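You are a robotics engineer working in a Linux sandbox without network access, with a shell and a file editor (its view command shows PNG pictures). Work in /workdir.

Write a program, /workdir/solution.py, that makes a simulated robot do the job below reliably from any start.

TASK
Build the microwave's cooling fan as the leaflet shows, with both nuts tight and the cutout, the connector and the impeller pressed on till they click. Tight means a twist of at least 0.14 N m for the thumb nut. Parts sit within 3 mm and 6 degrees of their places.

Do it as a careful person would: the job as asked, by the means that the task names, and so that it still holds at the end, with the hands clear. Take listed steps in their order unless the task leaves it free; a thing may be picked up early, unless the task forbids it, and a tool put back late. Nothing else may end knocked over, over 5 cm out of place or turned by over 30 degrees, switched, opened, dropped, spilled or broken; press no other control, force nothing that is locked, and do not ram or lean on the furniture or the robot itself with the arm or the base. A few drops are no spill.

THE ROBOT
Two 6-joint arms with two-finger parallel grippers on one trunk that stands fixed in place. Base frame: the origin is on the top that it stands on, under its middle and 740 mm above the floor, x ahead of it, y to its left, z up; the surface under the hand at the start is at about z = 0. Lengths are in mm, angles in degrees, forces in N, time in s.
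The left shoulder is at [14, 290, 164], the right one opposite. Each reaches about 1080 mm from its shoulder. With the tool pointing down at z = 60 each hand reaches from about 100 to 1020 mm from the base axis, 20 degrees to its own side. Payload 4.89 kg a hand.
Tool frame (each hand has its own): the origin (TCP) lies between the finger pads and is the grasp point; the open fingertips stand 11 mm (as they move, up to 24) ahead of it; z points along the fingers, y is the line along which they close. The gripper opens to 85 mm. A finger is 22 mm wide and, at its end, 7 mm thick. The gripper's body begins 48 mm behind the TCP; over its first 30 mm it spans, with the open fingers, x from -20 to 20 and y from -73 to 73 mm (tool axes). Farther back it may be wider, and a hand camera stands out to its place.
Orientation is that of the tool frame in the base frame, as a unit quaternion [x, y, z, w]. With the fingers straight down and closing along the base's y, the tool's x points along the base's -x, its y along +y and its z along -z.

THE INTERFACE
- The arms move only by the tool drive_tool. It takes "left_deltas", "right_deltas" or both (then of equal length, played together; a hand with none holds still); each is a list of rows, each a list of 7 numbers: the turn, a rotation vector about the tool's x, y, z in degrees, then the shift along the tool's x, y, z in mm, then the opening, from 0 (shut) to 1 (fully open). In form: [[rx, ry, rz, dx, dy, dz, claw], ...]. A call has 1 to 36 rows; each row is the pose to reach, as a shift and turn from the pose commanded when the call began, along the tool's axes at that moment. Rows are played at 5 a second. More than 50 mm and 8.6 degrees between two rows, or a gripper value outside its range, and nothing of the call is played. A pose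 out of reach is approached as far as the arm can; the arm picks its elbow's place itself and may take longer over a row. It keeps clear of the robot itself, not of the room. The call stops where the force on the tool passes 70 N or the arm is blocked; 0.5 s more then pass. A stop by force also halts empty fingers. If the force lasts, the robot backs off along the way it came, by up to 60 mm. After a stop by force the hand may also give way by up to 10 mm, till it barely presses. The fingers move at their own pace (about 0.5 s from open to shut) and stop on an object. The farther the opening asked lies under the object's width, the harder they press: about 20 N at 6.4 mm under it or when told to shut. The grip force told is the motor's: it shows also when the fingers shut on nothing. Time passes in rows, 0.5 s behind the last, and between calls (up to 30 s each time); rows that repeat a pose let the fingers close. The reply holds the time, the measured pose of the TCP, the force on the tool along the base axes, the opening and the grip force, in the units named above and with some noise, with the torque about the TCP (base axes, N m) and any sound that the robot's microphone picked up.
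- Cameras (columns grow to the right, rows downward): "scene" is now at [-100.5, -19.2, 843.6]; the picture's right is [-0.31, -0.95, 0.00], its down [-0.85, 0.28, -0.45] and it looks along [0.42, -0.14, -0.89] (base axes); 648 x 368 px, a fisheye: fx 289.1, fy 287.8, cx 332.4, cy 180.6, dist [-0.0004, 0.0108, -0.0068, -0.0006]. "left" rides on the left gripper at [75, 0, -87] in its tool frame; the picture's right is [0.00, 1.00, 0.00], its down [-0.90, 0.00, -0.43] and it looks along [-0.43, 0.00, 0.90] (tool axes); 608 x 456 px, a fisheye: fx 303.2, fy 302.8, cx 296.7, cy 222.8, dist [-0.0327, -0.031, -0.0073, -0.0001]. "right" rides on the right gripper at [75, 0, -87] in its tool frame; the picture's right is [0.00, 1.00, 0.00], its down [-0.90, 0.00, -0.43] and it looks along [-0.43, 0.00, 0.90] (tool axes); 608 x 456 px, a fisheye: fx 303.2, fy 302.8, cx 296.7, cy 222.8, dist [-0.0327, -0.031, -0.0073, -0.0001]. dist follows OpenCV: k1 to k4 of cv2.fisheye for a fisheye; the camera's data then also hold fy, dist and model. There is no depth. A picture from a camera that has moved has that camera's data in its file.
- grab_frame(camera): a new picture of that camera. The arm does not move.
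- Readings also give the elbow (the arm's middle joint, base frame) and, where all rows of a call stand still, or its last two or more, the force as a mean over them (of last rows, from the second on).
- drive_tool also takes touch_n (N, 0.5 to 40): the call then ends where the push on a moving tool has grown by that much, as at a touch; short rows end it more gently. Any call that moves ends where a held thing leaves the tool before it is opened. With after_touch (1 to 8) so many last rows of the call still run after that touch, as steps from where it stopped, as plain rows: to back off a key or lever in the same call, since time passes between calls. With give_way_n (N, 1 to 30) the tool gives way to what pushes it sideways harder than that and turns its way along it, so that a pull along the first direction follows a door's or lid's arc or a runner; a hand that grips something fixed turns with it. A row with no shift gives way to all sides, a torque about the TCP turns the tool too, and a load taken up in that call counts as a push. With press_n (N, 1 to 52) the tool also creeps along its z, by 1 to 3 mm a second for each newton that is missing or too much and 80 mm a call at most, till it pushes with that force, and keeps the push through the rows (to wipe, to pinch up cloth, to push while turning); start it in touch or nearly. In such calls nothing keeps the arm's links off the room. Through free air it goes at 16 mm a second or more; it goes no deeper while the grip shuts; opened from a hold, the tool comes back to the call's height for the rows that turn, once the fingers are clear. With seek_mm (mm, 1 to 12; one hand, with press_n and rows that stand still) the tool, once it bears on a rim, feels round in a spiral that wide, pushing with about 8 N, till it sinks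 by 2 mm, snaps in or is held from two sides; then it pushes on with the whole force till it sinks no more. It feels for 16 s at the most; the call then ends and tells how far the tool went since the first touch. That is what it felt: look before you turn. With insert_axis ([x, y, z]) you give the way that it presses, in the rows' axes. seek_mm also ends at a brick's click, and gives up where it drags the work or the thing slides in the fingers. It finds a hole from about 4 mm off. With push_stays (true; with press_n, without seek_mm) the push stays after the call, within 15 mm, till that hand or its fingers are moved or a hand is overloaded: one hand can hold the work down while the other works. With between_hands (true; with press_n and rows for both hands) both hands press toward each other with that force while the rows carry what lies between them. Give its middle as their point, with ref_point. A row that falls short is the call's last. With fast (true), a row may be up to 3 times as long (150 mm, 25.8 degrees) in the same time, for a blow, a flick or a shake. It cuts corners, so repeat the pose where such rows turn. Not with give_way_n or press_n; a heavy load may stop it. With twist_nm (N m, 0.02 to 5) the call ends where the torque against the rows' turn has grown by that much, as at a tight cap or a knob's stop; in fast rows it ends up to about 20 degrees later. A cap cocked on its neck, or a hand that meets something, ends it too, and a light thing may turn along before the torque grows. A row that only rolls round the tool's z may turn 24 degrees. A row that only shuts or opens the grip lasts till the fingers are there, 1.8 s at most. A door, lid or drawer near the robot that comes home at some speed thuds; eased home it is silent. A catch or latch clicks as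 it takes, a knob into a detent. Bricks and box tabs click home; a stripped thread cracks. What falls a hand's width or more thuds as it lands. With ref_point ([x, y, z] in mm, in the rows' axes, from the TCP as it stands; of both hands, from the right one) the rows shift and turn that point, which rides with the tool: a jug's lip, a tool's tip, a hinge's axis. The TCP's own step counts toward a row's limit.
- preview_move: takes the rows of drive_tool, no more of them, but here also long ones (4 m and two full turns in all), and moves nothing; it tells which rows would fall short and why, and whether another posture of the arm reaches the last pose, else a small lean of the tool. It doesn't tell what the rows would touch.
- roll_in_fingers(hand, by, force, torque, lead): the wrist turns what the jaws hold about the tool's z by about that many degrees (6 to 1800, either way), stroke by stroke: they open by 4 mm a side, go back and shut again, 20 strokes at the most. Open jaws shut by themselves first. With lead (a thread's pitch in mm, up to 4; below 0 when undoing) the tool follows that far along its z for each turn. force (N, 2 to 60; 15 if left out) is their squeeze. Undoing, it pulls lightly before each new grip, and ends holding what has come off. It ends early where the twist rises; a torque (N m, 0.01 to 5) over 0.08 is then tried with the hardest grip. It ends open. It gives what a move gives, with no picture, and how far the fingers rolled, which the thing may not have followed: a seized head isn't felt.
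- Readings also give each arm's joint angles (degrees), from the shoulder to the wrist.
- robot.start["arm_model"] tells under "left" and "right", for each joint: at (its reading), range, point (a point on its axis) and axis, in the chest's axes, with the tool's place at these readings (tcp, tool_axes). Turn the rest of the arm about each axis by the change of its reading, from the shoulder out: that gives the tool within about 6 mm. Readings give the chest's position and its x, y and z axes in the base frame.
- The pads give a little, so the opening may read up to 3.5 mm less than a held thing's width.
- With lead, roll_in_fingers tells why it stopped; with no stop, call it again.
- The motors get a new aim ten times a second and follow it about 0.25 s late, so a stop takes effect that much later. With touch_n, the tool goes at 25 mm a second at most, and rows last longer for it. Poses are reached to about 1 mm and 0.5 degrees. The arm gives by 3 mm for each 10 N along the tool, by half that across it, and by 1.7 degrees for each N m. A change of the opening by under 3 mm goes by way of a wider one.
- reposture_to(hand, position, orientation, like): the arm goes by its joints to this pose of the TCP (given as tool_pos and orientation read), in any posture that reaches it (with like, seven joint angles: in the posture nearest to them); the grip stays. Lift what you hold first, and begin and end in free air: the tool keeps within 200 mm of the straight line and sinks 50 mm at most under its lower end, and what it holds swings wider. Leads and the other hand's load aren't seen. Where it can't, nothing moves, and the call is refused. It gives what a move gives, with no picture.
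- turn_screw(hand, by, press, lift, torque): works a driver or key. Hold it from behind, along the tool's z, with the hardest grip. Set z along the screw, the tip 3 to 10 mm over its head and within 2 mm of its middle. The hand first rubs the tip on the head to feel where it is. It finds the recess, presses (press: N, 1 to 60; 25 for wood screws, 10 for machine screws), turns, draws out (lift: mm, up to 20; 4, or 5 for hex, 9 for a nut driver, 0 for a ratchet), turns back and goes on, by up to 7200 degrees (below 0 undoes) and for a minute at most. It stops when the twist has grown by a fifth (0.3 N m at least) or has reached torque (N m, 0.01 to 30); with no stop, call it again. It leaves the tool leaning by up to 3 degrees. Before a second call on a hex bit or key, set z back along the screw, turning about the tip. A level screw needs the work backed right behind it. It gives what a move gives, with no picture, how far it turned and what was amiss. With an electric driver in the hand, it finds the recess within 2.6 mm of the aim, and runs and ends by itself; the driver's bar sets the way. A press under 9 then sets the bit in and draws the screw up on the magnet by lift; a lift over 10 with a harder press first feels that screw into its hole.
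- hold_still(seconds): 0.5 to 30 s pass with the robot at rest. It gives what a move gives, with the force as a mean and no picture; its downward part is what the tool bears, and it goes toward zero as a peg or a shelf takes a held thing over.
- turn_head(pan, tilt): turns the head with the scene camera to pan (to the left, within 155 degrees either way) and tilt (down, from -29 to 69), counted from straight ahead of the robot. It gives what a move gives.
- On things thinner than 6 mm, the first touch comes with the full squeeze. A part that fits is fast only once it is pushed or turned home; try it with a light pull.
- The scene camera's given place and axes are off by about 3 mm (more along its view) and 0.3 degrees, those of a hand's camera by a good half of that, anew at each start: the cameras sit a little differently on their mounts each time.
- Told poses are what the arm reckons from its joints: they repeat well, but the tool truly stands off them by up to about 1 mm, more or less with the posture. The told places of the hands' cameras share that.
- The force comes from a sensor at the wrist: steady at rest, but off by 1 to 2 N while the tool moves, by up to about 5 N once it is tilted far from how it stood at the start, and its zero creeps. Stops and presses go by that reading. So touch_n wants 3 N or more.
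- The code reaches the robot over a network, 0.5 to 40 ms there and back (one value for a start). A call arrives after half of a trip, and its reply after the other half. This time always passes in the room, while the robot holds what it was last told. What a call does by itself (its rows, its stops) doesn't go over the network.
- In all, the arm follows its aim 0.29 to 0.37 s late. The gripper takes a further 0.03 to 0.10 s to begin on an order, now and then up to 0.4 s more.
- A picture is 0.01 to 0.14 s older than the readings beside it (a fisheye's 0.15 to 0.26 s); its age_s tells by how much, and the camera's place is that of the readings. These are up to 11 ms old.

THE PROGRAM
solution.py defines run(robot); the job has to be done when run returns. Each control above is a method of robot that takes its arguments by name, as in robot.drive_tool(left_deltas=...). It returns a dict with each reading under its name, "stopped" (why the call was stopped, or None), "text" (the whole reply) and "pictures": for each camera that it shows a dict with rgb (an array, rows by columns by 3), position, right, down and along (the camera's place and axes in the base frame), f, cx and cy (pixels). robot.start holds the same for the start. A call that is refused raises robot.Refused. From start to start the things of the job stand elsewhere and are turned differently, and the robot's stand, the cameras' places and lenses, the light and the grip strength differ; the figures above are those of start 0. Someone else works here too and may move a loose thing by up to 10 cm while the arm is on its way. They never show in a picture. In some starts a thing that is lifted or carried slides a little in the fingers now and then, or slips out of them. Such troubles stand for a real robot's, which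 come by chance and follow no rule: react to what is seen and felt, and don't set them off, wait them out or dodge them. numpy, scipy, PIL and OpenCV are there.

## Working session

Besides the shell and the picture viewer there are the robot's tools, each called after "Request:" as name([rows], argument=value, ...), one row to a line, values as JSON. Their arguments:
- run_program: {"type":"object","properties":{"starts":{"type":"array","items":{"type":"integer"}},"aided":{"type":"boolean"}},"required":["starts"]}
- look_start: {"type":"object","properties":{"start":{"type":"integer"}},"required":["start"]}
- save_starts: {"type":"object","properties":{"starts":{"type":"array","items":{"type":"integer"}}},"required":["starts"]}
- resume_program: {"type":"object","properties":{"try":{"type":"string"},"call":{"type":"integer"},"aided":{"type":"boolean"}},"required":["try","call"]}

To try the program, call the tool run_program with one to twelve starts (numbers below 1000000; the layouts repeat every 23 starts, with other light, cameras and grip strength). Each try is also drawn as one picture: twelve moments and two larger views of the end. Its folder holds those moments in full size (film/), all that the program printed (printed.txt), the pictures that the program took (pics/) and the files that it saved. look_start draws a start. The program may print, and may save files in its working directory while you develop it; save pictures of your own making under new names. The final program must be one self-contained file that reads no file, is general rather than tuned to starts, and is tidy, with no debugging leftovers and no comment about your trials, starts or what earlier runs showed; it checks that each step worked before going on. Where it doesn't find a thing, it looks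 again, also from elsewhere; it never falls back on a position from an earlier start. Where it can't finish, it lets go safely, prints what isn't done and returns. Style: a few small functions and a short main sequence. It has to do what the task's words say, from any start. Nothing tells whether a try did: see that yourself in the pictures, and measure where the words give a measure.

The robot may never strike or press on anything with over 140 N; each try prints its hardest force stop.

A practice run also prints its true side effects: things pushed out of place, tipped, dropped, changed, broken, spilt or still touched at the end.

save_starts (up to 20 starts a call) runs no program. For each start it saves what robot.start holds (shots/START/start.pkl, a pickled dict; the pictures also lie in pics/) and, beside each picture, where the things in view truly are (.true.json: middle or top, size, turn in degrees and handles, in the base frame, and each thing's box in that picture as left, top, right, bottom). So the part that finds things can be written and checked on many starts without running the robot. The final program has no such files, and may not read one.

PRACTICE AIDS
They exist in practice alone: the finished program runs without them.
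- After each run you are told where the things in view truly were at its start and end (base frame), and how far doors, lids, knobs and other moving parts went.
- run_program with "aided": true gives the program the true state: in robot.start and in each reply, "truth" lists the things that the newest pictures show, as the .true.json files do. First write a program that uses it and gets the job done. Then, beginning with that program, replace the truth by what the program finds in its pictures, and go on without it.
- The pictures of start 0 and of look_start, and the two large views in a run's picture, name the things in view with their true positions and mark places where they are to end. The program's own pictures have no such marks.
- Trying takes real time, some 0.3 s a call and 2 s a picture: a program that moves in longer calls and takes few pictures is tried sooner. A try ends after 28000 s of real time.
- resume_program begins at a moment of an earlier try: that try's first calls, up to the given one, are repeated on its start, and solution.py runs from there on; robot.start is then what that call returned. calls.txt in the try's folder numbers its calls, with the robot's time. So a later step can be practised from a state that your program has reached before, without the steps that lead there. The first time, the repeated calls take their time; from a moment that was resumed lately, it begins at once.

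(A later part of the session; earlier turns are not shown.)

```bash
cd /workdir && cat src/a_geom.py src/b_edges.py src/c_parts.py
```

```text
"""Builds the microwave's cooling fan with two arms, guided by the hand cameras and by touch."""
import collections
import contextlib
import functools
import itertools

import cv2
import numpy as np
from scipy import ndimage
from scipy.spatial import KDTree
from scipy.spatial.transform import Rotation

# ---------------------------------------------------------------- poses (4 x 4 matrices, mm and degrees)


def pose(at=(0, 0, 0), yaw=0.0, turn=None):
    """The pose at a point, turned about z by yaw, or by the rotation vector turn."""
    T = np.eye(4)
    T[:3, :3] = cv2.Rodrigues(np.radians((0, 0, yaw) if turn is None else turn))[0]
    T[:3, 3] = at
    return T


DOWN = pose(turn=(0, 180, 0))
inv = np.linalg.inv
norm = np.linalg.norm


def apply(T, points):
    return np.asarray(points, float) @ T[:3, :3].T + T[:3, 3]


def shifted(T, x=0.0, y=0.0, z=0.0):
    return pose((x, y, z)) @ T


def turn_of(T):
    return Rotation.from_matrix(T[:3, :3]).as_rotvec(degrees=True)


def yaw_of(T):
    return np.degrees(np.arctan2(-T[0, 1], T[1, 1]))


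def tilt_of(T):
    return np.degrees(np.arccos(np.clip(T[2, 2], -1, 1)))


def wrap(angle, period=360):
    return (angle + period / 2) % period - period / 2


def unit(angle):
    return np.stack([np.cos(np.radians(angle)), np.sin(np.radians(angle)), 0 * np.asarray(angle)], -1)


# ---------------------------------------------------------------- shapes and their fit to pictures


class Shape:
    """A thing made of upright tubes (x, y, inner radius, outer radius, z0, z1), boxes
    (x0, x1, y0, y1, z0, z1) and further lines, with points along its edges."""

    def __init__(self, tubes=(), boxes=(), lines=(), step=1.5, sheets=()):
        self.tubes, self.boxes, self.step = tubes, boxes, step
        lines = list(lines)
        for x, y, inner, outer, z0, z1 in tubes:
            lines += [circle(x, y, outer, z0), circle(x, y, outer, z1)] + [circle(x, y, inner, z1)] * bool(inner)
        for x0, x1, y0, y1, z0, z1 in boxes:
            lines += [oblong(x0, x1, y0, y1, z) for z in (z0, z1)]
            lines += [[(x, y, z0), (x, y, z1)] for x in (x0, x1) for y in (y0, y1)]
        self.points, self.tangents = self.sample(lines)
        self.size = norm(np.ptp(self.points, axis=0))
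        self.low, self.high = self.points.min(0), self.points.max(0)
        self.middle = np.r_[self.points[:, :2].mean(0), (self.low[2] + self.high[2]) / 2]
        grid = np.mgrid[tuple(slice(a + 0.1, b, 3) for a, b in zip(self.low, self.high))].reshape(3, -1).T
        self.cloud = np.vstack([self.points, *sheets, grid[self.holds(grid, 0) & ~self.holds(grid, -3)]])

    def sample(self, lines):
        points, tangents = [np.zeros((0, 3))], [np.zeros((0, 3))]
        for line in map(np.array, lines):
            run = np.r_[0, np.cumsum(norm(np.diff(line, axis=0), axis=1))]
            count = max(int(run[-1] / self.step + 0.37), 1)
            at = (np.arange(count) + 0.5) * run[-1] / count
            a, b = (np.stack([np.interp(at + d, run, c) for c in line.T], 1) for d in (-0.05, 0.05))
            points.append((a + b) / 2)
            tangents.append((b - a) * 10)
        return np.vstack(points), np.vstack(tangents)

    def holds(self, points, margin=-0.25):
        """Which points lie within the shape, grown by the margin."""
        x, y, z = np.moveaxis(points, -1, 0)
        hit = np.zeros(x.shape, bool)
        for cx, cy, inner, outer, z0, z1 in self.tubes:
            r = np.hypot(x - cx, y - cy)
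            hit |= (r < outer + margin) & (r > inner - margin - (inner == 0)) & (z > z0 - margin) & (z < z1 + margin)
        for x0, x1, y0, y1, z0, z1 in self.boxes:
            hit |= ((x > x0 - margin) & (x < x1 + margin) & (y > y0 - margin) & (y < y1 + margin)
                    & (z > z0 - margin) & (z < z1 + margin))
        return hit

    def hides(self, points, eye):
        """Which points the shape hides from the eye."""
        way = eye - points
        way /= norm(way, axis=1, keepdims=True)
        return self.holds(points[:, None] + way[:, None] * (np.linspace(0, 1, 48) ** 2 * self.size)[:, None]).any(1)

    def edges(self, eye):
        """Points and tangents of all edges, with the tubes' outlines as the eye sees them."""
        lines = []
        for x, y, _, r, z0, z1 in self.tubes:
            toward = np.degrees(np.arctan2(eye[1] - y, eye[0] - x))
            spread = np.degrees(np.arccos(min(r / (np.hypot(eye[0] - x, eye[1] - y) + 1e-6), 1)))
            lines += [[r * unit(toward + s) + (x, y, z) for z in (z0, z1)] for s in (spread, -spread)]
        points, tangents = self.sample(lines)
        return np.vstack([self.points, points]), np.vstack([self.tangents, tangents])


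def circle(x, y, r, z, start=0, end=360):
    return r * unit(np.linspace(start, end, 73)) + (x, y, z)


def oblong(x0, x1, y0, y1, z):
    return [(x0, y0, z), (x1, y0, z), (x1, y1, z), (x0, y1, z), (x0, y0, z)]


def fingertip(opening):
    """How far the fingertips stand ahead of the tool's origin."""
    return np.sqrt(57.15 ** 2 - (opening / 2 - 4.9) ** 2) - 32.8


def gripper_boxes(opening):
    """Boxes round the pads, the fingers, their links and the palm, in the tool frame."""
    y, tip = opening / 2, fingertip(opening)
    half = [(11, y, y + 7.5, tip - 38, tip), (11, y + 7, y + 14, tip - 45, tip - 18), (14, y, y + 32, tip - 58, tip - 33),
            (20, y / 2, y / 2 + 50, -62, tip - 50), (24, 0, 60, -80, -48)]
    return [(-x, x, *sorted((s * y0, s * y1)), z0, z1) for x, y0, y1, z0, z1 in half for s in (1, -1)]


def corners(box):
    return np.array([(x, y, z) for x in box[:2] for y in box[2:4] for z in box[4:]], float)


class View:
    """A fisheye picture with the camera's pose and a mask of the pixels that the gripper leaves free."""

    def __init__(self, picture, mount=np.eye(4), tool=None, opening=0):
        self.lens = {key: picture[key] for key in ("f", "fy", "cx", "cy", "dist")}
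        self.image = cv2.GaussianBlur(picture["rgb"].astype(np.float32), (0, 0), 0.6)
        axes = Rotation.from_matrix(np.stack([picture[key] for key in ("right", "down", "along")], 1))
        self.told = pose(picture["position"], turn=axes.as_rotvec(degrees=True))
        self.camera = self.told @ mount
        self.free = np.zeros(self.image.shape[:2], np.uint8)
        cv2.circle(self.free, (int(picture["cx"]), int(picture["cy"])), int(0.47 * self.free.shape[1]), 1, -1)
        self.free[:3] = self.free[-3:] = 0
        if tool is not None:
            self.free[-50:] = 0
            for box in gripper_boxes(opening):
                hull = cv2.convexHull(self.pixels(apply(tool, corners(box))).round().astype(np.int32))
                cv2.fillConvexPoly(self.free, hull, 0)

    def grain(self):
        """For each pixel: how clear an edge runs there, with the doubled angle of its normal."""
        slope = np.stack(np.gradient(self.image, axis=(1, 0)), -1)
        grain = doubled(slope).sum(2) / ((slope ** 2).sum((2, 3))[..., None] + 6 ** 2)
        return cv2.GaussianBlur(grain * self.free[..., None], (0, 0), 1.0)

    def bend(self, angle):
        return np.polyval([*self.lens["dist"][::-1], 1], angle ** 2)

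    def pixels(self, points):
        x, y, z = np.moveaxis(apply(inv(self.camera), points), -1, 0)
        r = np.hypot(x, y) + 1e-9
        angle = np.minimum(np.arctan2(r, z), 1.4)
        scale = angle * self.bend(angle) / r
        lens = self.lens
        return np.stack([lens["cx"] + lens["f"] * scale * x, lens["cy"] + lens["fy"] * scale * y], -1)

    def rays(self, pixels):
        lens = self.lens
        xy = (np.asarray(pixels, float) - (lens["cx"], lens["cy"])) / (lens["f"], lens["fy"])
        angle = r = norm(xy, axis=-1, keepdims=True) + 1e-9
        for _ in range(10):
            angle = r / self.bend(np.minimum(angle, 1.2))
        return np.concatenate([xy * np.sin(angle) / r, np.cos(angle)], -1) @ self.camera[:3, :3].T

    def sees(self, pixels):
        return read(self.free, pixels, cv2.INTER_NEAREST) > 0


def read(image, pixels, how=cv2.INTER_LINEAR):
    """The image's values at a list or a table of pixels."""
    table = pixels.astype(np.float32).reshape(len(pixels), -1, 2)
    return cv2.remap(image, table, None, how).reshape(pixels.shape[:-1] + image.shape[2:])


def doubled(ways):
    x, y = ways[..., 0], ways[..., 1]
    return np.stack([x * x - y * y, 2 * x * y], -1)


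def seek_edges(image, pixels, normals, reach):
    """For each pixel: how far along its normal the likeliest edge lies, and how clear that is (0 to 1)."""
    steps = np.arange(-reach - 1, reach + 1.01, 0.5)
    across = pixels[:, None] + steps[:, None] * normals[:, None]
    along = normals[:, None, ::-1] * (1, -1)
    profile = sum(read(image, across + d * along, cv2.INTER_CUBIC) for d in (-1, 0, 1)) / 3
    slope = norm(profile[:, 2:] - profile[:, :-2], axis=2)
    before, here, after, steps = slope[:, :-2], slope[:, 1:-1], slope[:, 2:], steps[2:-2]
    merit = ((here >= before) & (here > after)) * np.sqrt(here) * np.exp(-(steps / reach) ** 2)
    best = np.arange(len(pixels)), merit.argmax(1)
    a, b, c = before[best], here[best], after[best]
    found = merit[best] > 0
    offset = steps[best[1]] + 0.25 * (a - c) / np.minimum(a - 2 * b + c, -1e-6)
    return found * offset, found * b ** 2 / (b ** 2 + 8 ** 2)


def outline(shape, T, view, covers=()):
    """The shape's edge points that the view shows, their pixels, the pixels' slopes by the points, and the normals."""
    eye = view.camera[:3, 3]
    points, tangents = shape.edges(apply(inv(T), eye))
    shown = view.sees(view.pixels(apply(T, points)))
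    for cover, at in [(shape, T), *covers]:
        shown[shown] = ~cover.hides(apply(inv(at) @ T, points[shown]), apply(inv(at), eye))
    points, tangents = apply(T, points[shown]), tangents[shown] @ T[:3, :3].T
    pixels = view.pixels(points)
    slopes = np.stack([view.pixels(points + 0.01 * axis) - pixels for axis in np.eye(3)], 2) / 0.01
    along = np.einsum("nij,nj->ni", slopes, tangents)
    return points, pixels, slopes, along[:, ::-1] * (1, -1) / (norm(along, axis=1, keepdims=True) + 1e-9)


def scan(shape, poses, views, span, count=3, covers=()):
    """Shifts each of the poses about over the table, by up to the span; returns those that meet the most edges."""
    shifts = np.mgrid[-span:span + 1, -span:span + 1, :1].reshape(3, -1).T
    scores = np.zeros((len(poses), len(shifts)))
    for (k, T), view in itertools.product(enumerate(poses), views):
        _, pixels, slopes, normals = outline(shape, T, view, covers)
        if len(pixels):
            grain = read(view.grain, pixels[:, None] + shifts @ slopes.transpose(0, 2, 1))
            scores[k] += np.einsum("nsk,nk->s", grain, doubled(normals)) / max(len(pixels), 20)
    cube = scores.reshape(len(poses), 2 * span + 1, -1)
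    peaks = np.where(cube == ndimage.maximum_filter(cube, (1, 3, 3)), cube, -9).ravel().argsort()[::-1][:count]
    return [shifted(poses[peak // len(shifts)], *shifts[peak % len(shifts)]) for peak in peaks]


def edge_terms(shape, T, view, reach, covers):
    """Edge offsets in one view, their weights, and their slopes by a motion of the thing and of the camera."""
    points, pixels, slopes, normals = outline(shape, T, view, covers)
    if not len(points):
        return np.zeros(0), np.zeros(0), np.zeros((0, 12))
    offsets, weights = seek_edges(view.image, pixels, normals, reach)
    pull = np.einsum("ni,nij->nj", normals, slopes)

    def by_motion(frame):
        local = pull @ frame[:3, :3]
        return np.hstack([local, np.radians(np.cross(apply(inv(frame), points), local))])

    return offsets, weights, np.hstack([by_motion(T), -by_motion(view.camera)])


def fit(shape, T, views, spread, reaches=(6, 4, 3, 2, 1.5, 1.5), covers=(), pivot=np.eye(4)):
    """Moves the pose T till the shape's edges lie on those in the views; returns it with the share of edges met.
    The spread tells how far it may shift and turn in the frame T @ pivot. With six figures more, the views'
    cameras are corrected on their mount too."""
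    stiffness = 1 / np.r_[spread, np.zeros(12 - len(spread))].clip(1e-4) ** 2
    total, lever = np.zeros(12), np.eye(12)
    back = inv(pivot)[:3, :3]
    lever[:3, :3] = lever[3:6, 3:6] = back.T
    lever[:3, 3:6] = np.radians(np.cross(pivot[:3, 3], back).T)
    for reach in reaches:
        offsets, weights, slopes = map(np.concatenate, zip(*(edge_terms(shape, T, v, reach, covers) for v in views)))
        slopes, step = slopes @ lever, np.zeros(12)
        for _ in range(4):
            trust = weights / (1 + ((offsets - slopes @ step) / (0.3 * reach)) ** 2) ** 2
            step = np.linalg.solve(slopes.T @ (slopes * trust[:, None]) + np.diag(stiffness),
                                   slopes.T @ (trust * offsets) - stiffness * total)
        total += step
        T = T @ pivot @ pose(step[:3], turn=step[3:6]) @ inv(pivot)
        for view in views if len(spread) > 6 else ():
            view.camera = view.camera @ pose(step[6:9], turn=step[9:])
    return T, np.sum(weights * (abs(offsets) < 1)) / max(len(offsets), 20)


def share_met(shape, T, view):
    return fit(shape, T, [view], (0.5, 0.5, 0.5), (2, 1.5))[1]


# ---------------------------------------------------------------- the fan's parts, each with its origin under its axis

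PLATE_OUTLINE = np.vstack([circle(x, y, 8.2, 20, a, a + 90) for x, y, a in
                           ((57.8, 61.8, 0), (-69.8, 61.8, 90), (-69.8, -61.8, 180), (57.8, -61.8, 270))] + [[(66, 61.8, 20)]])
BASE = Shape(boxes=[(-86.8, 74.8, -84.6, 84.6, 0, 17.5), (34.4, 48.1, -15.8, 15.8, 20, 31)], lines=[PLATE_OUTLINE], step=3)
BRIDGE = Shape([(0, 0, 7.3, 12.5, 0, 8), (0, 30, 2.8, 8, 4, 8), (0, -30, 2.8, 8, 4, 8)],
               [(-7, 7, 10, 26.5, 4, 8), (-7, 7, -26.5, -10, 4, 8)])
BUSH = Shape([(0, 0, 2.6, 7, 0, 12)], step=1)
SPACER = Shape([(0, 0, 2.7, 6, 0, 12)], step=1)
STATOR = Shape(boxes=[(-22, 50, -38, 38, 0, 16), (25.3, 56.3, 22.4, 25, -8.5, 23.7), (25.3, 56.3, -25, -22.4, -8.5, 23.7),
                      (27, 54, -22.6, 22.6, -6, 23.7), (29.7, 52.5, 2.5, 20.5, 23.7, 28), (29.7, 52.5, -20.5, -2.5, 23.7, 28)],
               lines=[circle(0, 0, 15.7, 16), circle(0, 30, 2.85, 16), circle(0, -30, 2.85, 16),
                      oblong(31.8, 50.4, 4.6, 18.4, 28), oblong(31.8, 50.4, -18.4, -4.6, 28)], step=2)
ROTOR = Shape([(0, 0, 0, 2.5, 0, 76), (0, 0, 0, 14.4, 17, 33.2), (0, 0, 0, 7.3, 33.2, 43)])
NUT = Shape([(0, 0, 2.6, 10, 7, 15), (0, 0, 0, 5, 0, 7)], step=1)
CUTOUT = Shape(boxes=[(-9, 9, -6.5, 6.5, 0, 17)], step=1)
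CONNECTOR = Shape(boxes=[(-9, 9, -6.5, 6.5, 0, 17), (8.9, 16.2, -2, 2, 12, 16)], step=1)
BLADE = [r * unit(angle) + (0, 0, z) for r, angle, z in
         ((13, -28, 14.2), (46.5, -27.1, 14.3), (56.3, -13.6, 17.8), (56.3, 13.6, 24.8), (46.5, 27.1, 28.1), (13, 28, 28))]
IMPELLER = Shape([(0, 0, 0, 12.9, 12, 40), (0, 0, 0, 4.6, 0, 12)],
                 lines=[apply(pose(yaw=yaw), BLADE) for yaw in range(0, 360, 72)], step=2,
                 sheets=[np.linspace(*apply(pose(yaw=yaw), [a, b]), 12) for yaw in range(0, 360, 72) for k in (0, 1)
                         for a, b in np.linspace((BLADE[k], BLADE[5 - k]), (BLADE[k + 1], BLADE[4 - k]), 10 - 7 * k)])
LEGS = 66.6 * unit(np.array([180, 60, -60]))
SHROUD = Shape([(0, 0, 58.7, 61.5, 78, 104)] + [(x, y, 0, 6.5, 0, 104) for x, y, _ in LEGS], step=3)


FIXTURE = Shape([(0, y, 0, 2.5, 20, 83) for y in (30, -30)] + [(x, y, 0, 2.5, 20, 33) for x, y, _ in LEGS],
                [(-87, 75, -85, 85, 15, 20), (34, 48, -16, 16, 20, 31), (44, 75, -115, -85, 0, 21), (-13, 13, -107, 107, 4, 9)],
                [oblong(-87, 75, -85, 85, z) for z in (0, 5, 10)], step=3)
LEAFLET = Shape(lines=[[(s / 2, -218, s * 0.866), (s / 2, 218, s * 0.866)] for s in range(0, 310, 6)], step=6)
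POSTS = [Shape(lines=[circle(x, y, r, z) for z in range(0, 200, 5)], step=5)
         for x, y, r in ((60, 420, 76), (60, -420, 76), (0, 0, 55))]

THING, GREY, BLACK, GOLD, RED, WOOD = range(6)


def lying(shape, tilt=0, roll=0, z=0):
    """The shape rolled about its axis, tipped about y and laid on the height z."""
    T = pose(turn=(0, tilt, 0)) @ pose(yaw=roll)
    return shifted(T, z=z - apply(T, shape.points)[:, 2].min())


# A way to take a part: the point that the fingertips reach down to, the tool's yaw, the width between the pads,
# and a cost. A rough grip, which only serves to move the part, also has the width that the open fingers pass.
Grip = collections.namedtuple("Grip", "point yaw width cost rough", defaults=[0, 0])


class Kind:
    """A sort of part: how many there are, its shape, the turn after which it looks the same (0 if it is round),
    the weights of its colours, its grips, how far the tool may lean to fit it, the ways it may lie
    (tilt, roll, height), and its red spots."""

    def __init__(self, name, count, shape, period, colours, grips, lean, rests=((0, 0, 0),), red=()):
        self.name, self.count, self.shape, self.period, self.colours = name, count, shape, period, colours
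        self.grips, self.lean, self.red = grips, lean, np.reshape(red, (-1, 3))
        self.rests = [lying(shape, *rest) for rest in rests]
        self.spins = [pose(yaw=yaw) for yaw in range(0, 360, period or 15)]
        self.large, self.stride = shape.size > 90, min(600 / shape.size, 15)


def askew(point, yaw, width, off, span):
    return [Grip(point, yaw + turn, width, abs(turn) / 4, span) for turn in (off, -off)]


bridge = Kind("bearing bridge", 2, BRIDGE, 180, {GREY: 1, BLACK: 0.6},
              [Grip((0, 0, 1.8), 90, 25), *askew((0, 0, 1.8), 90, 25, 22, 28), *askew((0, 0, 1.8), 90, 25, 45, 44)], 15)
bush = Kind("bronze bush", 2, BUSH, 0, {THING: 0.6, GOLD: 0.7, RED: -0.3}, [Grip((0, 0, 6.5), 0, 14)], 30)
spacer = Kind("nylon spacer", 4, SPACER, 0, {GREY: 1, GOLD: -1}, [Grip((0, 0, 3), 0, 12)], 45)
stator = Kind("stator", 1, STATOR, 360, {THING: 0.7, GOLD: -1, WOOD: -0.3},
              [Grip((18, 0, z), yaw, 76, z - 3) for yaw in (0, 180) for z in (3, 8)]
              + [Grip((16, 0, 7), yaw, 76, 10, 76) for yaw in (90, -90)], 0,
              [(-10, 0, 0), (0, 0, 10)], [(x, y, 26) for x in (31, 41, 51) for y in (4, 19)])
rotor = Kind("rotor", 1, ROTOR, 0, {GREY: 1, BLACK: 0.5}, [Grip((0, 0, 35.5), 0, 14.6), Grip((0, 0, 46), 0, 5, 6)], 45,
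             [(0, 0, 0), (0, 0, 10), (90, 0, 0)])
nut = Kind("thumb nut", 2, NUT, 0, {THING: 0.7, GOLD: 0.4, RED: -1, BLACK: -0.5, WOOD: -0.4}, [Grip((0, 0, 8.5), 0, 20)], 0)
connector = Kind("motor connector", 1, CONNECTOR, 360, {BLACK: 1.1, GREY: 0.8},
                 [grip for yaw in (0, 180) for grip in (Grip((0, 0, 7), yaw, 13), *askew((0, 0, 7), yaw, 13, 25, 20))], 15)
cutout = Kind("thermal cutout", 1, CUTOUT, 180, {THING: 0.4, RED: 1},
              [Grip((0, 0, 7), 90, 18), Grip((0, 0, 7), 0, 13, 5), *askew((0, 0, 7), 0, 13, 30, 21)], 15)
impeller = Kind("impeller", 1, IMPELLER, 72, {GOLD: 1}, [Grip((0, 0, 31), yaw, 26) for yaw in (0, 24, 48)], 15,
                [(0, 0, 0), (0, 0, 10)])
shroud = Kind("fan shroud", 1, SHROUD, 120, {BLACK: 1.2, GREY: 0.4},
              [Grip(60.1 * unit(angle) + (0, 0, 95.5), angle + yaw, 2.5, abs(angle) / 10)
               for angle in (0, 15, -15, 30, -30) for yaw in (90, -90)], 15, [(0, 0, 0), (78, 0, 0), (78, 60, 0)])
KINDS = [impeller, stator, shroud, bridge, rotor, cutout, nut, connector, bush, spacer]


class Part:
    """One part: its pose, how surely it was seen, the width by which it is held, and grasps that failed on it."""

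    def __init__(self, kind, T, score=0.0, width=0.0):
        self.kind, self.T, self.score, self.width = kind, T, score, width
        self.failed, self.moved = [], False

    @property
    def cloud(self):
        return apply(self.T, self.kind.shape.cloud)

    @property
    def middle(self):
        return apply(self.T, self.kind.shape.middle)

    def failures(self, tool):
        return sum(norm(turn_of(inv(T) @ tool)) < 20 for T in self.failed)
```

```bash
cd /workdir && cat src/d_find.py src/e_hand.py
```

```text
# ---------------------------------------------------------------- finding things by their colours

CELL = 2.5
LEVELS = (0, 10, 20)  # the heights of the mat, of the wooden rests and of the base
TABLE = (-20, 700, -790, 660)


def colours(view):
    """For each pixel, how far it is of each colour, judged against the mat. What is not mat is THING."""
    shades = np.log(view.image + 8)
    pixels = np.stack(np.mgrid[:shades.shape[1]:6, :shades.shape[0]:6], -1).reshape(-1, 2)
    sample = read(shades, pixels[view.sees(pixels) & (view.rays(pixels)[:, 2] < -0.6)])
    green = 2 * sample[:, 1] - sample[:, 0] - sample[:, 2]
    red, light, blue = np.moveaxis(shades - np.median(sample[green > np.percentile(green, 90) - 0.1], 0), -1, 0)
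    red, blue = red - light, blue - light

    def ramp(value, start, end):
        return np.clip((value - start) / (end - start), 0, 1)

    thing = np.max([ramp(red + blue, 0.04, 0.17), ramp(red, 0.08, 0.2), ramp(red, 0.03, 0.1) * ramp(light, 0.25, 0.45)], 0)
    plain = thing * ramp(red - blue, 0.35, 0.15)
    black = plain * ramp(light, -0.25, -0.55)
    gold = ramp(blue, -0.2, -0.45) * thing
    ruby = ramp(red + blue, 0.35, 0.65)
    return np.dstack([thing, plain - black, black, gold, ruby, ramp(red, 0.2, 0.3) * (1 - ruby) * ramp(blue, -0.5, -0.35)])


class Map:
    """The colours that several views show at the points of a grid over the table, level by level."""

    def __init__(self, views, window=TABLE):
        self.views, self.colours = views, [(255 * colours(view)).astype(np.uint8) for view in views]
        self.masks = [cv2.erode(view.free, np.ones((13, 13))) for view in views]
        x, y = np.mgrid[window[0]:window[1]:CELL, window[2]:window[3]:CELL]
        self.grid, self.allowed, self.levels = np.dstack([x, y, 0 * x]), np.ones(x.shape, bool), {}

    def hide(self, cloud):
        """Leaves out the pixels that this cloud covers."""
        for view, mask in zip(self.views, self.masks):
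            spots = np.zeros_like(mask)
            pixels = view.pixels(cloud).astype(int)
            pixels = pixels[((pixels >= 0) & (pixels < mask.shape[::-1])).all(1)]
            spots[pixels[:, 1], pixels[:, 0]] = 1
            size = int(2400 / np.percentile(norm(cloud - view.camera[:3, 3], axis=1), 20)) | 1
            mask[cv2.dilate(spots, np.ones((size, size))) > 0] = 0
        self.levels = {}

    def level(self, z):
        """Each colour at this height, as a mean over the views that look down on it."""
        z = max(6 * round(z / 6), 6)
        if z not in self.levels:
            total, weights = np.zeros((*self.allowed.shape, 6), np.float32), np.full((*self.allowed.shape, 1), 1e-3)
            for view, image, mask in zip(self.views, self.colours, self.masks):
                x, y, height = view.camera[:3, 3] - (0, 0, z)
                steep = height / np.sqrt((self.grid[:, :1, 0] - x) ** 2 + (self.grid[:1, :, 1] - y) ** 2 + height ** 2) - 0.5
                for box in ndimage.find_objects((steep > 0) * 1):
                    pixels = view.pixels(self.grid[box] + (0, 0, z))
                    weight = read(mask, pixels, cv2.INTER_NEAREST) * (steep[box].clip(0) * 500 / height) ** 2
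                    total[box] += read(image, pixels) * weight[..., None].astype(np.float32)
                    weights[box] += weight[..., None]
            self.levels[z] = np.pad(np.moveaxis(total / weights, 2, 0).astype(np.uint8), ((0, 0), (100, 100), (100, 100)))
        return self.levels[z]

    def mean(self, points, weights):
        """For each cell: the weighted colours at the points, shifted to that cell, on average."""
        (rows, columns), sums = self.allowed.shape, np.zeros((len(weights), *self.allowed.shape), np.uint16)
        for (x, y, z), (total, colour) in itertools.product(points, list(zip(sums, weights))):
            i, j = 100 + round(x / CELL), 100 + round(y / CELL)
            total += self.level(z)[colour, i:i + rows, j:j + columns]
        return sum(total * np.float32(weight / 255 / max(len(points), 1)) for total, weight in zip(sums, weights.values()))

    def search(self, cloud, weights, yaws, count, red=np.zeros((0, 3))):
        """The best places and yaws for a cloud of these colours with bare mat or wood around it, as (score, pose)."""
        inside, outside = marks(cloud)
        terms = (inside, weights), (red, {RED: 1}), (outside, {THING: -0.3} if len(red) else {THING: -0.8, WOOD: 0.6})
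        best, turn, found = np.full(self.allowed.shape, -9.0), np.zeros(self.allowed.shape), []
        for yaw in yaws:
            score = sum(self.mean(apply(pose(yaw=yaw), points), wanted) for points, wanted in terms)
            better = self.allowed & (score > best)
            best[better], turn[better] = score[better], yaw
        for _ in range(count):
            cell = np.unravel_index(best.argmax(), best.shape)
            found.append((best[cell], pose(self.grid[cell], turn[cell])))
            best[norm(self.grid - self.grid[cell], axis=2) < 15] = -9
        return found

    def patches(self, colour, height):
        """Points at this height over all cells of this colour."""
        return self.grid[self.mean([(0, 0, 6)], {colour: 1}) > 0.6] + (0, 0, height)


def spread_out(points, count):
    """So many of the points, each as far as may be from the others."""
    picked, gaps = [], norm(points - points.mean(0), axis=1)
    for _ in range(count):
        picked.append(points[gaps.argmax()])
        gaps = np.minimum(gaps, norm(points - picked[-1], axis=1)) if len(picked) > 1 else norm(points - picked[0], axis=1)
    return np.array(picked)


def marks(cloud):
    """Some points a little within the cloud, and some a little beside it."""
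    tree, flat = KDTree(cloud), KDTree(cloud[:, :2])
    inside = np.array([cloud[near].mean(0) for near in tree.query_ball_point(spread_out(cloud, 32), 8)])
    around = np.vstack([inside + 14 * unit(angle) for angle in range(0, 360, 30)])
    return inside, spread_out(around[flat.query(around[:, :2])[0] > 7], 32)


def nearest(views, T, count=3):
    """The views that show the pose best."""
    seeing = [view for view in views if view.sees(view.pixels(T[None, :3, 3]))[0]]
    return sorted(seeing, key=lambda view: norm(view.camera[:3, 3] - T[:3, 3]))[:count]


def settle(kind, T, views):
    """Fits a part that lies close to the pose T to the views; returns the pose and the share of edges met."""
    shape = kind.shape
    if kind.large or tilt_of(T) > 45:
        return max((fit(shape, T, views, (4, 4, 4, 5, 5, 5), (*wide, 4, 3, 2, 1.5, 1.5), pivot=pose(shape.middle))
                    for wide in ((), (12, 9, 6))), key=lambda pair: pair[1])
    T, share = fit(shape, T, views, (3, 3, 0, 0, 0, 10 * bool(kind.period)), (4, 3, 2, 1.5))
    return T, share - 0.003 * T[2, 3]


def best_fit(kind, T, views):
    """Finds a part within some mm of the pose T, however it is turned; returns the pose and the share of edges met."""
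    views, shape = nearest(views, T), kind.shape
    if not views:
        return T, 0.0
    middle = pose(apply(T, shape.middle))
    turns = [pose(yaw=yaw) for yaw in np.arange(0, kind.period or 1, kind.stride)]
    poses = [middle @ turn @ inv(middle) @ T if kind.period == 360 else T @ turn for turn in turns]
    if tilt_of(T) > 45:
        poses = [middle @ pose(yaw=yaw) @ inv(middle) @ start for start in poses[::3] for yaw in (-8, 0, 8, 172, 180, 188)]
    elif not kind.large:
        poses = [shifted(start, z=level - T[2, 3]) for start in poses for level in LEVELS]
    return max((settle(kind, start, views) for start in [T, *scan(shape, poses, views, 10)]), key=lambda pair: pair[1])


def candidates(kind, chart, wanted):
    """Parts of this kind that the chart may show; the search ends once as many as are wanted are beyond doubt."""
    guesses, found = [], []
    for rest in kind.rests:
        period = kind.period if tilt_of(rest) < 45 else 360
        yaws = np.arange(0, period or 1, max(kind.stride, 6))
        guesses += [(score, T @ rest) for score, T in
                    chart.search(apply(rest, kind.shape.cloud), kind.colours, yaws, wanted + 4, apply(rest, kind.red))]
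    for score, T in sorted(guesses, key=lambda guess: -guess[0]):
        if score > 0.2 and sum(part.score > 1.4 for part in distinct(found)) < wanted:
            T, share = best_fit(kind, T, chart.views)
            found.append(Part(kind, T, min(score, 0.7) + share))
    return found


def distinct(parts):
    """The surest part at each place, the surest of all first."""
    kept = []
    for part in sorted(parts, key=lambda part: -part.score):
        if all(norm(other.middle - part.middle) > 13 for other in kept):
            kept.append(part)
    return kept


def identify(chart, wanted, fixture):
    """Finds the wanted parts ({kind: how many}) in the chart: the large ones first, and then what the others hid."""
    found, small = [], [cutout, nut, connector, bush, spacer]
    for kinds, least in zip([[impeller], [stator], [shroud], [bridge], [rotor], small, [bridge, rotor, *small]], [1.1] * 6 + [1]):
        if shroud in kinds:
            chart.hide(fixture)
        for part in distinct([part for kind in kinds if wanted[kind] for part in candidates(kind, chart, wanted[kind])]):
            if part.score > least and wanted[part.kind]:
                wanted[part.kind] -= 1
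                found.append(part)
                chart.hide(part.cloud)
    return found


def fit_base(T, views):
    """Finds the bolted base within some mm of the pose T; returns the pose and the share of edges met."""
    starts = scan(BASE, [T @ pose(yaw=yaw) for yaw in range(-4, 5)], views, 14)
    return max((fit(BASE, start, views, (3, 3, 3, 0, 0, 2), (4, 3, 2)) for start in starts), key=lambda pair: pair[1])


def fit_mount(T, views):
    """From views all round the base: its pose, the correction of the camera's mount, and the share of edges met."""
    seen, before = [fit_base(T, [view])[0] for view in views], views[0].camera
    T = pose(np.mean(seen, 0)[:3, 3] * (1, 1, 0), np.median([yaw_of(S) for S in seen]))
    shift = np.mean([(T - S)[:3, 3] @ view.camera[:3, :3] for S, view in zip(seen, views)], 0)
    for view in views:
        view.camera = view.camera @ pose(shift)
    T, share = fit(BASE, T, views, (3, 3, 0, 0, 0, 1, 2, 2, 2, 0.25, 0.25, 0.25), (4, 3, 2, 2, 1.5, 1.5))
    return T, inv(before) @ views[0].camera, share


def find_fixture(views):
    chart = Map(views, (120, 480, -420, 420))
    guesses = chart.search(FIXTURE.cloud[FIXTURE.cloud[:, 2] < 25], {GREY: 1, BLACK: 1}, np.arange(-42, 43, 3), 2)
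    return max((fit_base(T, nearest(views, T)) for _, T in guesses), key=lambda pair: pair[1])


def find_leaflet(views):
    """The pose of the leaflet's lower edge, which lies beyond the base."""
    chart = Map(views)
    chart.allowed = abs(chart.grid[..., 0] - 510) < 100
    return chart.search(LEAFLET.cloud[LEAFLET.cloud[:, 2] < 40], {THING: 1}, np.arange(-30, 31, 2), 1)[0][1]


# ---------------------------------------------------------------- room to move

BODY = [(-42, 42, -42, 42, -190, -80), (40, 100, -28, 28, -120, -66), (-60, 60, -60, 60, -305, -180)]
MARGINS = (1, 2, 4, 8, 14)


def skin(box, step):
    """Points all over the faces of a box."""
    grid = np.stack(np.meshgrid(*(np.linspace(a, b, int((b - a) / step) + 2) for a, b in zip(box[::2], box[1::2]))), -1)
    return grid[((grid == box[::2]) | (grid == box[1::2])).any(-1)]


@functools.lru_cache(None)
def hand_points(opening):
    """Points on the fingertips, and on the rest of the hand, in the tool frame."""
    boxes = gripper_boxes(opening)
    return (np.vstack([skin(box, 3.5) for box in boxes[:4]]),
            np.vstack([skin(box, 8) for box in boxes[4:]] + [skin(box, 14) for box in BODY]))


def placed(poses, points):
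    """The points at each of the poses."""
    poses = np.array(poses)
    return points @ poses[:, :3, :3].transpose(0, 2, 1) + poses[:, None, :3, 3]


class Relief:
    """The heights of what stands on the table, in cells of 1 mm, grown sideways by each of the margins."""

    def __init__(self, points):
        heights = np.zeros((TABLE[1] - TABLE[0], TABLE[3] - TABLE[2]), np.int16)
        self.last = np.array(heights.shape) - 1
        np.maximum.at(heights, self.cells(points), points[:, 2].round().astype(np.int16))
        self.grown = {}
        for margin, more in zip(MARGINS, np.diff(MARGINS, prepend=0)):
            disc = cv2.getStructuringElement(cv2.MORPH_ELLIPSE, (2 * more + 1,) * 2)
            heights = self.grown[margin] = cv2.dilate(heights, disc)

    def cells(self, points):
        return tuple(np.rint(points[..., k] - TABLE[2 * k]).astype(int).clip(0, self.last[k]) for k in (0, 1))

    def depth(self, points, margin, floor=0):
        """How deep the points lie under the relief at the worst."""
        return (np.maximum(self.grown[margin][self.cells(points)], floor) - points[..., 2]).max(-1)

    def room(self, tools, opening):
        """For each tool pose: the widest margin that the hand keeps there, or 0 if it does not fit."""
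        tips, rest = (placed(tools, points) for points in hand_points(round(opening)))
        return np.max([margin * ((self.depth(tips, margin) < -0.4) & (self.depth(rest, wider) < -4))
                       for margin, wider in zip(MARGINS, (4, 8, 14, 14))], 0)


# ---------------------------------------------------------------- the hands

OFFSET = 133.3  # how far the wrist stands to the side of the plane in which an arm folds
WRIST = (0, 0, -242)  # the wrist's centre in the tool frame
SHOULDER = np.array([(x, y, 160 - np.sqrt(62 ** 2 - x * x)) for x in range(-60, 61, 8) for y in range(80, 205, 8)])


class Trouble(Exception):
    """A step did not work out."""


def line(A, B, step=42.0):
    """Poses from A to B along a straight line, no farther apart than a row may be."""
    shift, turn = B[:3, 3] - A[:3, 3], turn_of(inv(A) @ B)
    count = int(max(norm(shift) / step, norm(turn) / 8.2)) + 1
    return [shifted(A @ pose(turn=turn * k / count), *(shift * k / count)) for k in range(1, count + 1)]


def through(poses, step=48.0):
    return [T for A, B in zip(poses, poses[1:]) for T in line(A, B, step)]


def thinned(poses, count):
    return poses[::-1][::(len(poses) - 1) // count + 1][::-1]


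class Hand:
    """One arm with its gripper and its camera. The pose of its load is kept in the tool frame."""

    def __init__(self, robot, name):
        self.robot, self.name = robot, name
        self.side = 1 if name == "left" else -1
        self.foot = np.array(robot.start["arm_model"][name]["point"][0][:2])
        self.home = self.tool_at([35 * self.side, 560, 640, 0, 0, 0, 0])
        self.mount = np.eye(4)
        self.base = self.load = None
        self.clicked = False
        self.note(robot.start)
        self.aim = self.opening

    def note(self, reply):
        turn = Rotation.from_quat(reply[self.name + "_orientation"]).as_rotvec(degrees=True)
        self.tool = pose(reply[self.name + "_tool_pos"], turn=turn)
        self.opening = reply[self.name + "_opening"]
        self.clicked |= any(sound in str(reply.get("heard")) for sound in ("snap", "click"))
        return reply

    def rows(self, poses):
        deltas = [inv(self.tool) @ T for T in poses]
        claw = np.clip(self.aim / 85, 0, 1)
        return np.array([[*turn_of(D), *D[:3, 3], claw] for D in deltas])

    def drive(self, poses, opening=None, **options):
        """Plays the poses; tells whether the hand got through them all."""
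        self.aim = self.aim if opening is None else opening
        for k in range(0, len(poses), 36):
            rows = self.rows(poses[k:k + 36]).tolist()
            reply = self.note(self.robot.drive_tool(**{self.name + "_deltas": rows}, **options))
            if reply["stopped"] or "out of reach" in reply["text"]:
                return False
        return True

    def move(self, goal, step=42.0, **options):
        return self.drive(line(self.tool, goal, step), **options)

    def grip(self, opening):
        self.drive([self.tool] * 2, opening)

    def press(self, force, **options):
        """Pushes straight down, however the tool leans."""
        self.drive([self.tool] * 3, press_n=force, insert_axis=(-self.tool[2, :3]).tolist(), **options)

    def can_reach(self, poses):
        rows = self.rows(thinned(poses, 36))
        for last, turn in zip(rows[:, :3], rows[1:, :3]):
            if norm(turn - last) > 180:
                turn *= 1 - 360 / norm(turn)
        return "every row is in reach" in self.robot.preview_move(**{self.name + "_deltas": rows.tolist()})["text"]

    def look(self):
        self.note(self.robot.hold_still(seconds=0.5))
        return View(self.robot.grab_frame(camera=self.name)["pictures"][self.name], self.mount, self.tool, self.opening)

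    def stance(self, T):
        """A tool pose as the arm's heading, the wrist's reach and height, its roll, and the tool's lean."""
        x, y, z = apply(T, WRIST) - (*self.foot, 0)
        reach = np.sqrt(max(x * x + y * y - OFFSET ** 2, 1))
        heading = np.degrees(np.arctan2(y, x) + self.side * np.arctan2(OFFSET, reach))
        heading = wrap(heading - 30 * self.side) + 30 * self.side
        yaw = yaw_of(T)
        return np.array([heading, reach, z, wrap(yaw - heading), *turn_of(pose(yaw=-yaw) @ T @ DOWN)])

    def tool_at(self, stance):
        heading, reach, z, roll, *lean = stance
        wrist = (*self.foot, z) + reach * unit(heading) + OFFSET * unit(heading - 90 * self.side)
        return pose(wrist, heading + roll) @ pose(turn=lean) @ DOWN @ inv(pose(WRIST))

    def sweep(self, A, B):
        """Poses from A to B that swing round the arm's foot and keep the wrist off its stops."""
        a, b = self.stance(A), self.stance(B)
        fine = [self.tool_at(a + f * (b - a)) for f in np.linspace(0, 1, 9)]
        steps = [inv(P) @ Q for P, Q in zip(fine, fine[1:])]
        count = int(8 * max(max(norm(D[:3, 3]) / 40, norm(turn_of(D)) / 7.8) for D in steps)) + 1
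        return [self.tool_at(a + k / count * (b - a)) for k in range(count + 1)]

    def shoulder_clears(self, heading, relief):
        """Whether the shoulder's housing passes over everything as the arm turns to this heading."""
        turns = [pose((*self.foot, 0), yaw) for yaw in np.linspace(0, heading, 6)]
        return relief.depth(placed(turns, SHOULDER * (1, -self.side, 1)), 4).max() < 0

    def lifts(self, poses, relief, floor=20):
        """How far each pose has to be raised for the hand and its load to pass well over everything."""
        points = [*hand_points(round(self.aim)), *hand_points(round(self.opening))] + ([self.load.cloud] if self.load else [])
        return (relief.depth(placed(poses, np.vstack(points)), 14, floor) + 18).clip(0)

    def route(self, start, goal, relief):
        """Poses that rise from the start, swing over the goal and sink to it. An empty hand goes high on a long way."""
        path = self.sweep(start, goal)
        floor = 105 if norm(goal[:2, 3] - start[:2, 3]) > 80 and not self.load else 20
        lifts = ndimage.maximum_filter1d(self.lifts(path, relief, floor), 3)
        return through([start] + [shifted(T, z=lift) for T, lift in zip(path, lifts)] + [goal])

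    def travel(self, goal, relief):
        """Goes over everything to the goal; the fingers change their opening only once they are clear."""
        aim = self.aim
        if not self.load and abs(aim - self.opening) > 4:
            self.move(self.above(self.tool, relief), opening=self.opening)
        self.aim = aim
        arrived = self.drive(self.route(self.tool, goal, relief))
        self.check_load()
        if not arrived:
            raise Trouble(f"the {self.name} arm did not get through")

    def above(self, T, relief):
        return shifted(T, z=self.lifts([T], relief)[0])

    def look_from(self, goal, relief):
        self.travel(self.above(goal, relief), relief)
        return self.look()

    def check_load(self):
        if self.load and self.opening < 0.55 * self.load.width:
            lost, self.load = self.load, None
            raise Lost(Part(lost.kind, self.tool @ lost.T), "has slipped from the fingers")

    def let_go(self, width):
        """Opens the fingers a little wider than this and draws them up."""
        self.grip(min(width + 7, 85))
        self.load = None
        self.drive(line(self.tool, shifted(self.tool, z=20), 7))


class Lost(Trouble):
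    """A part is no longer where it was thought to be."""

    def __init__(self, part, what):
        super().__init__(f"a {part.kind.name} {what}")
        self.part = part
```

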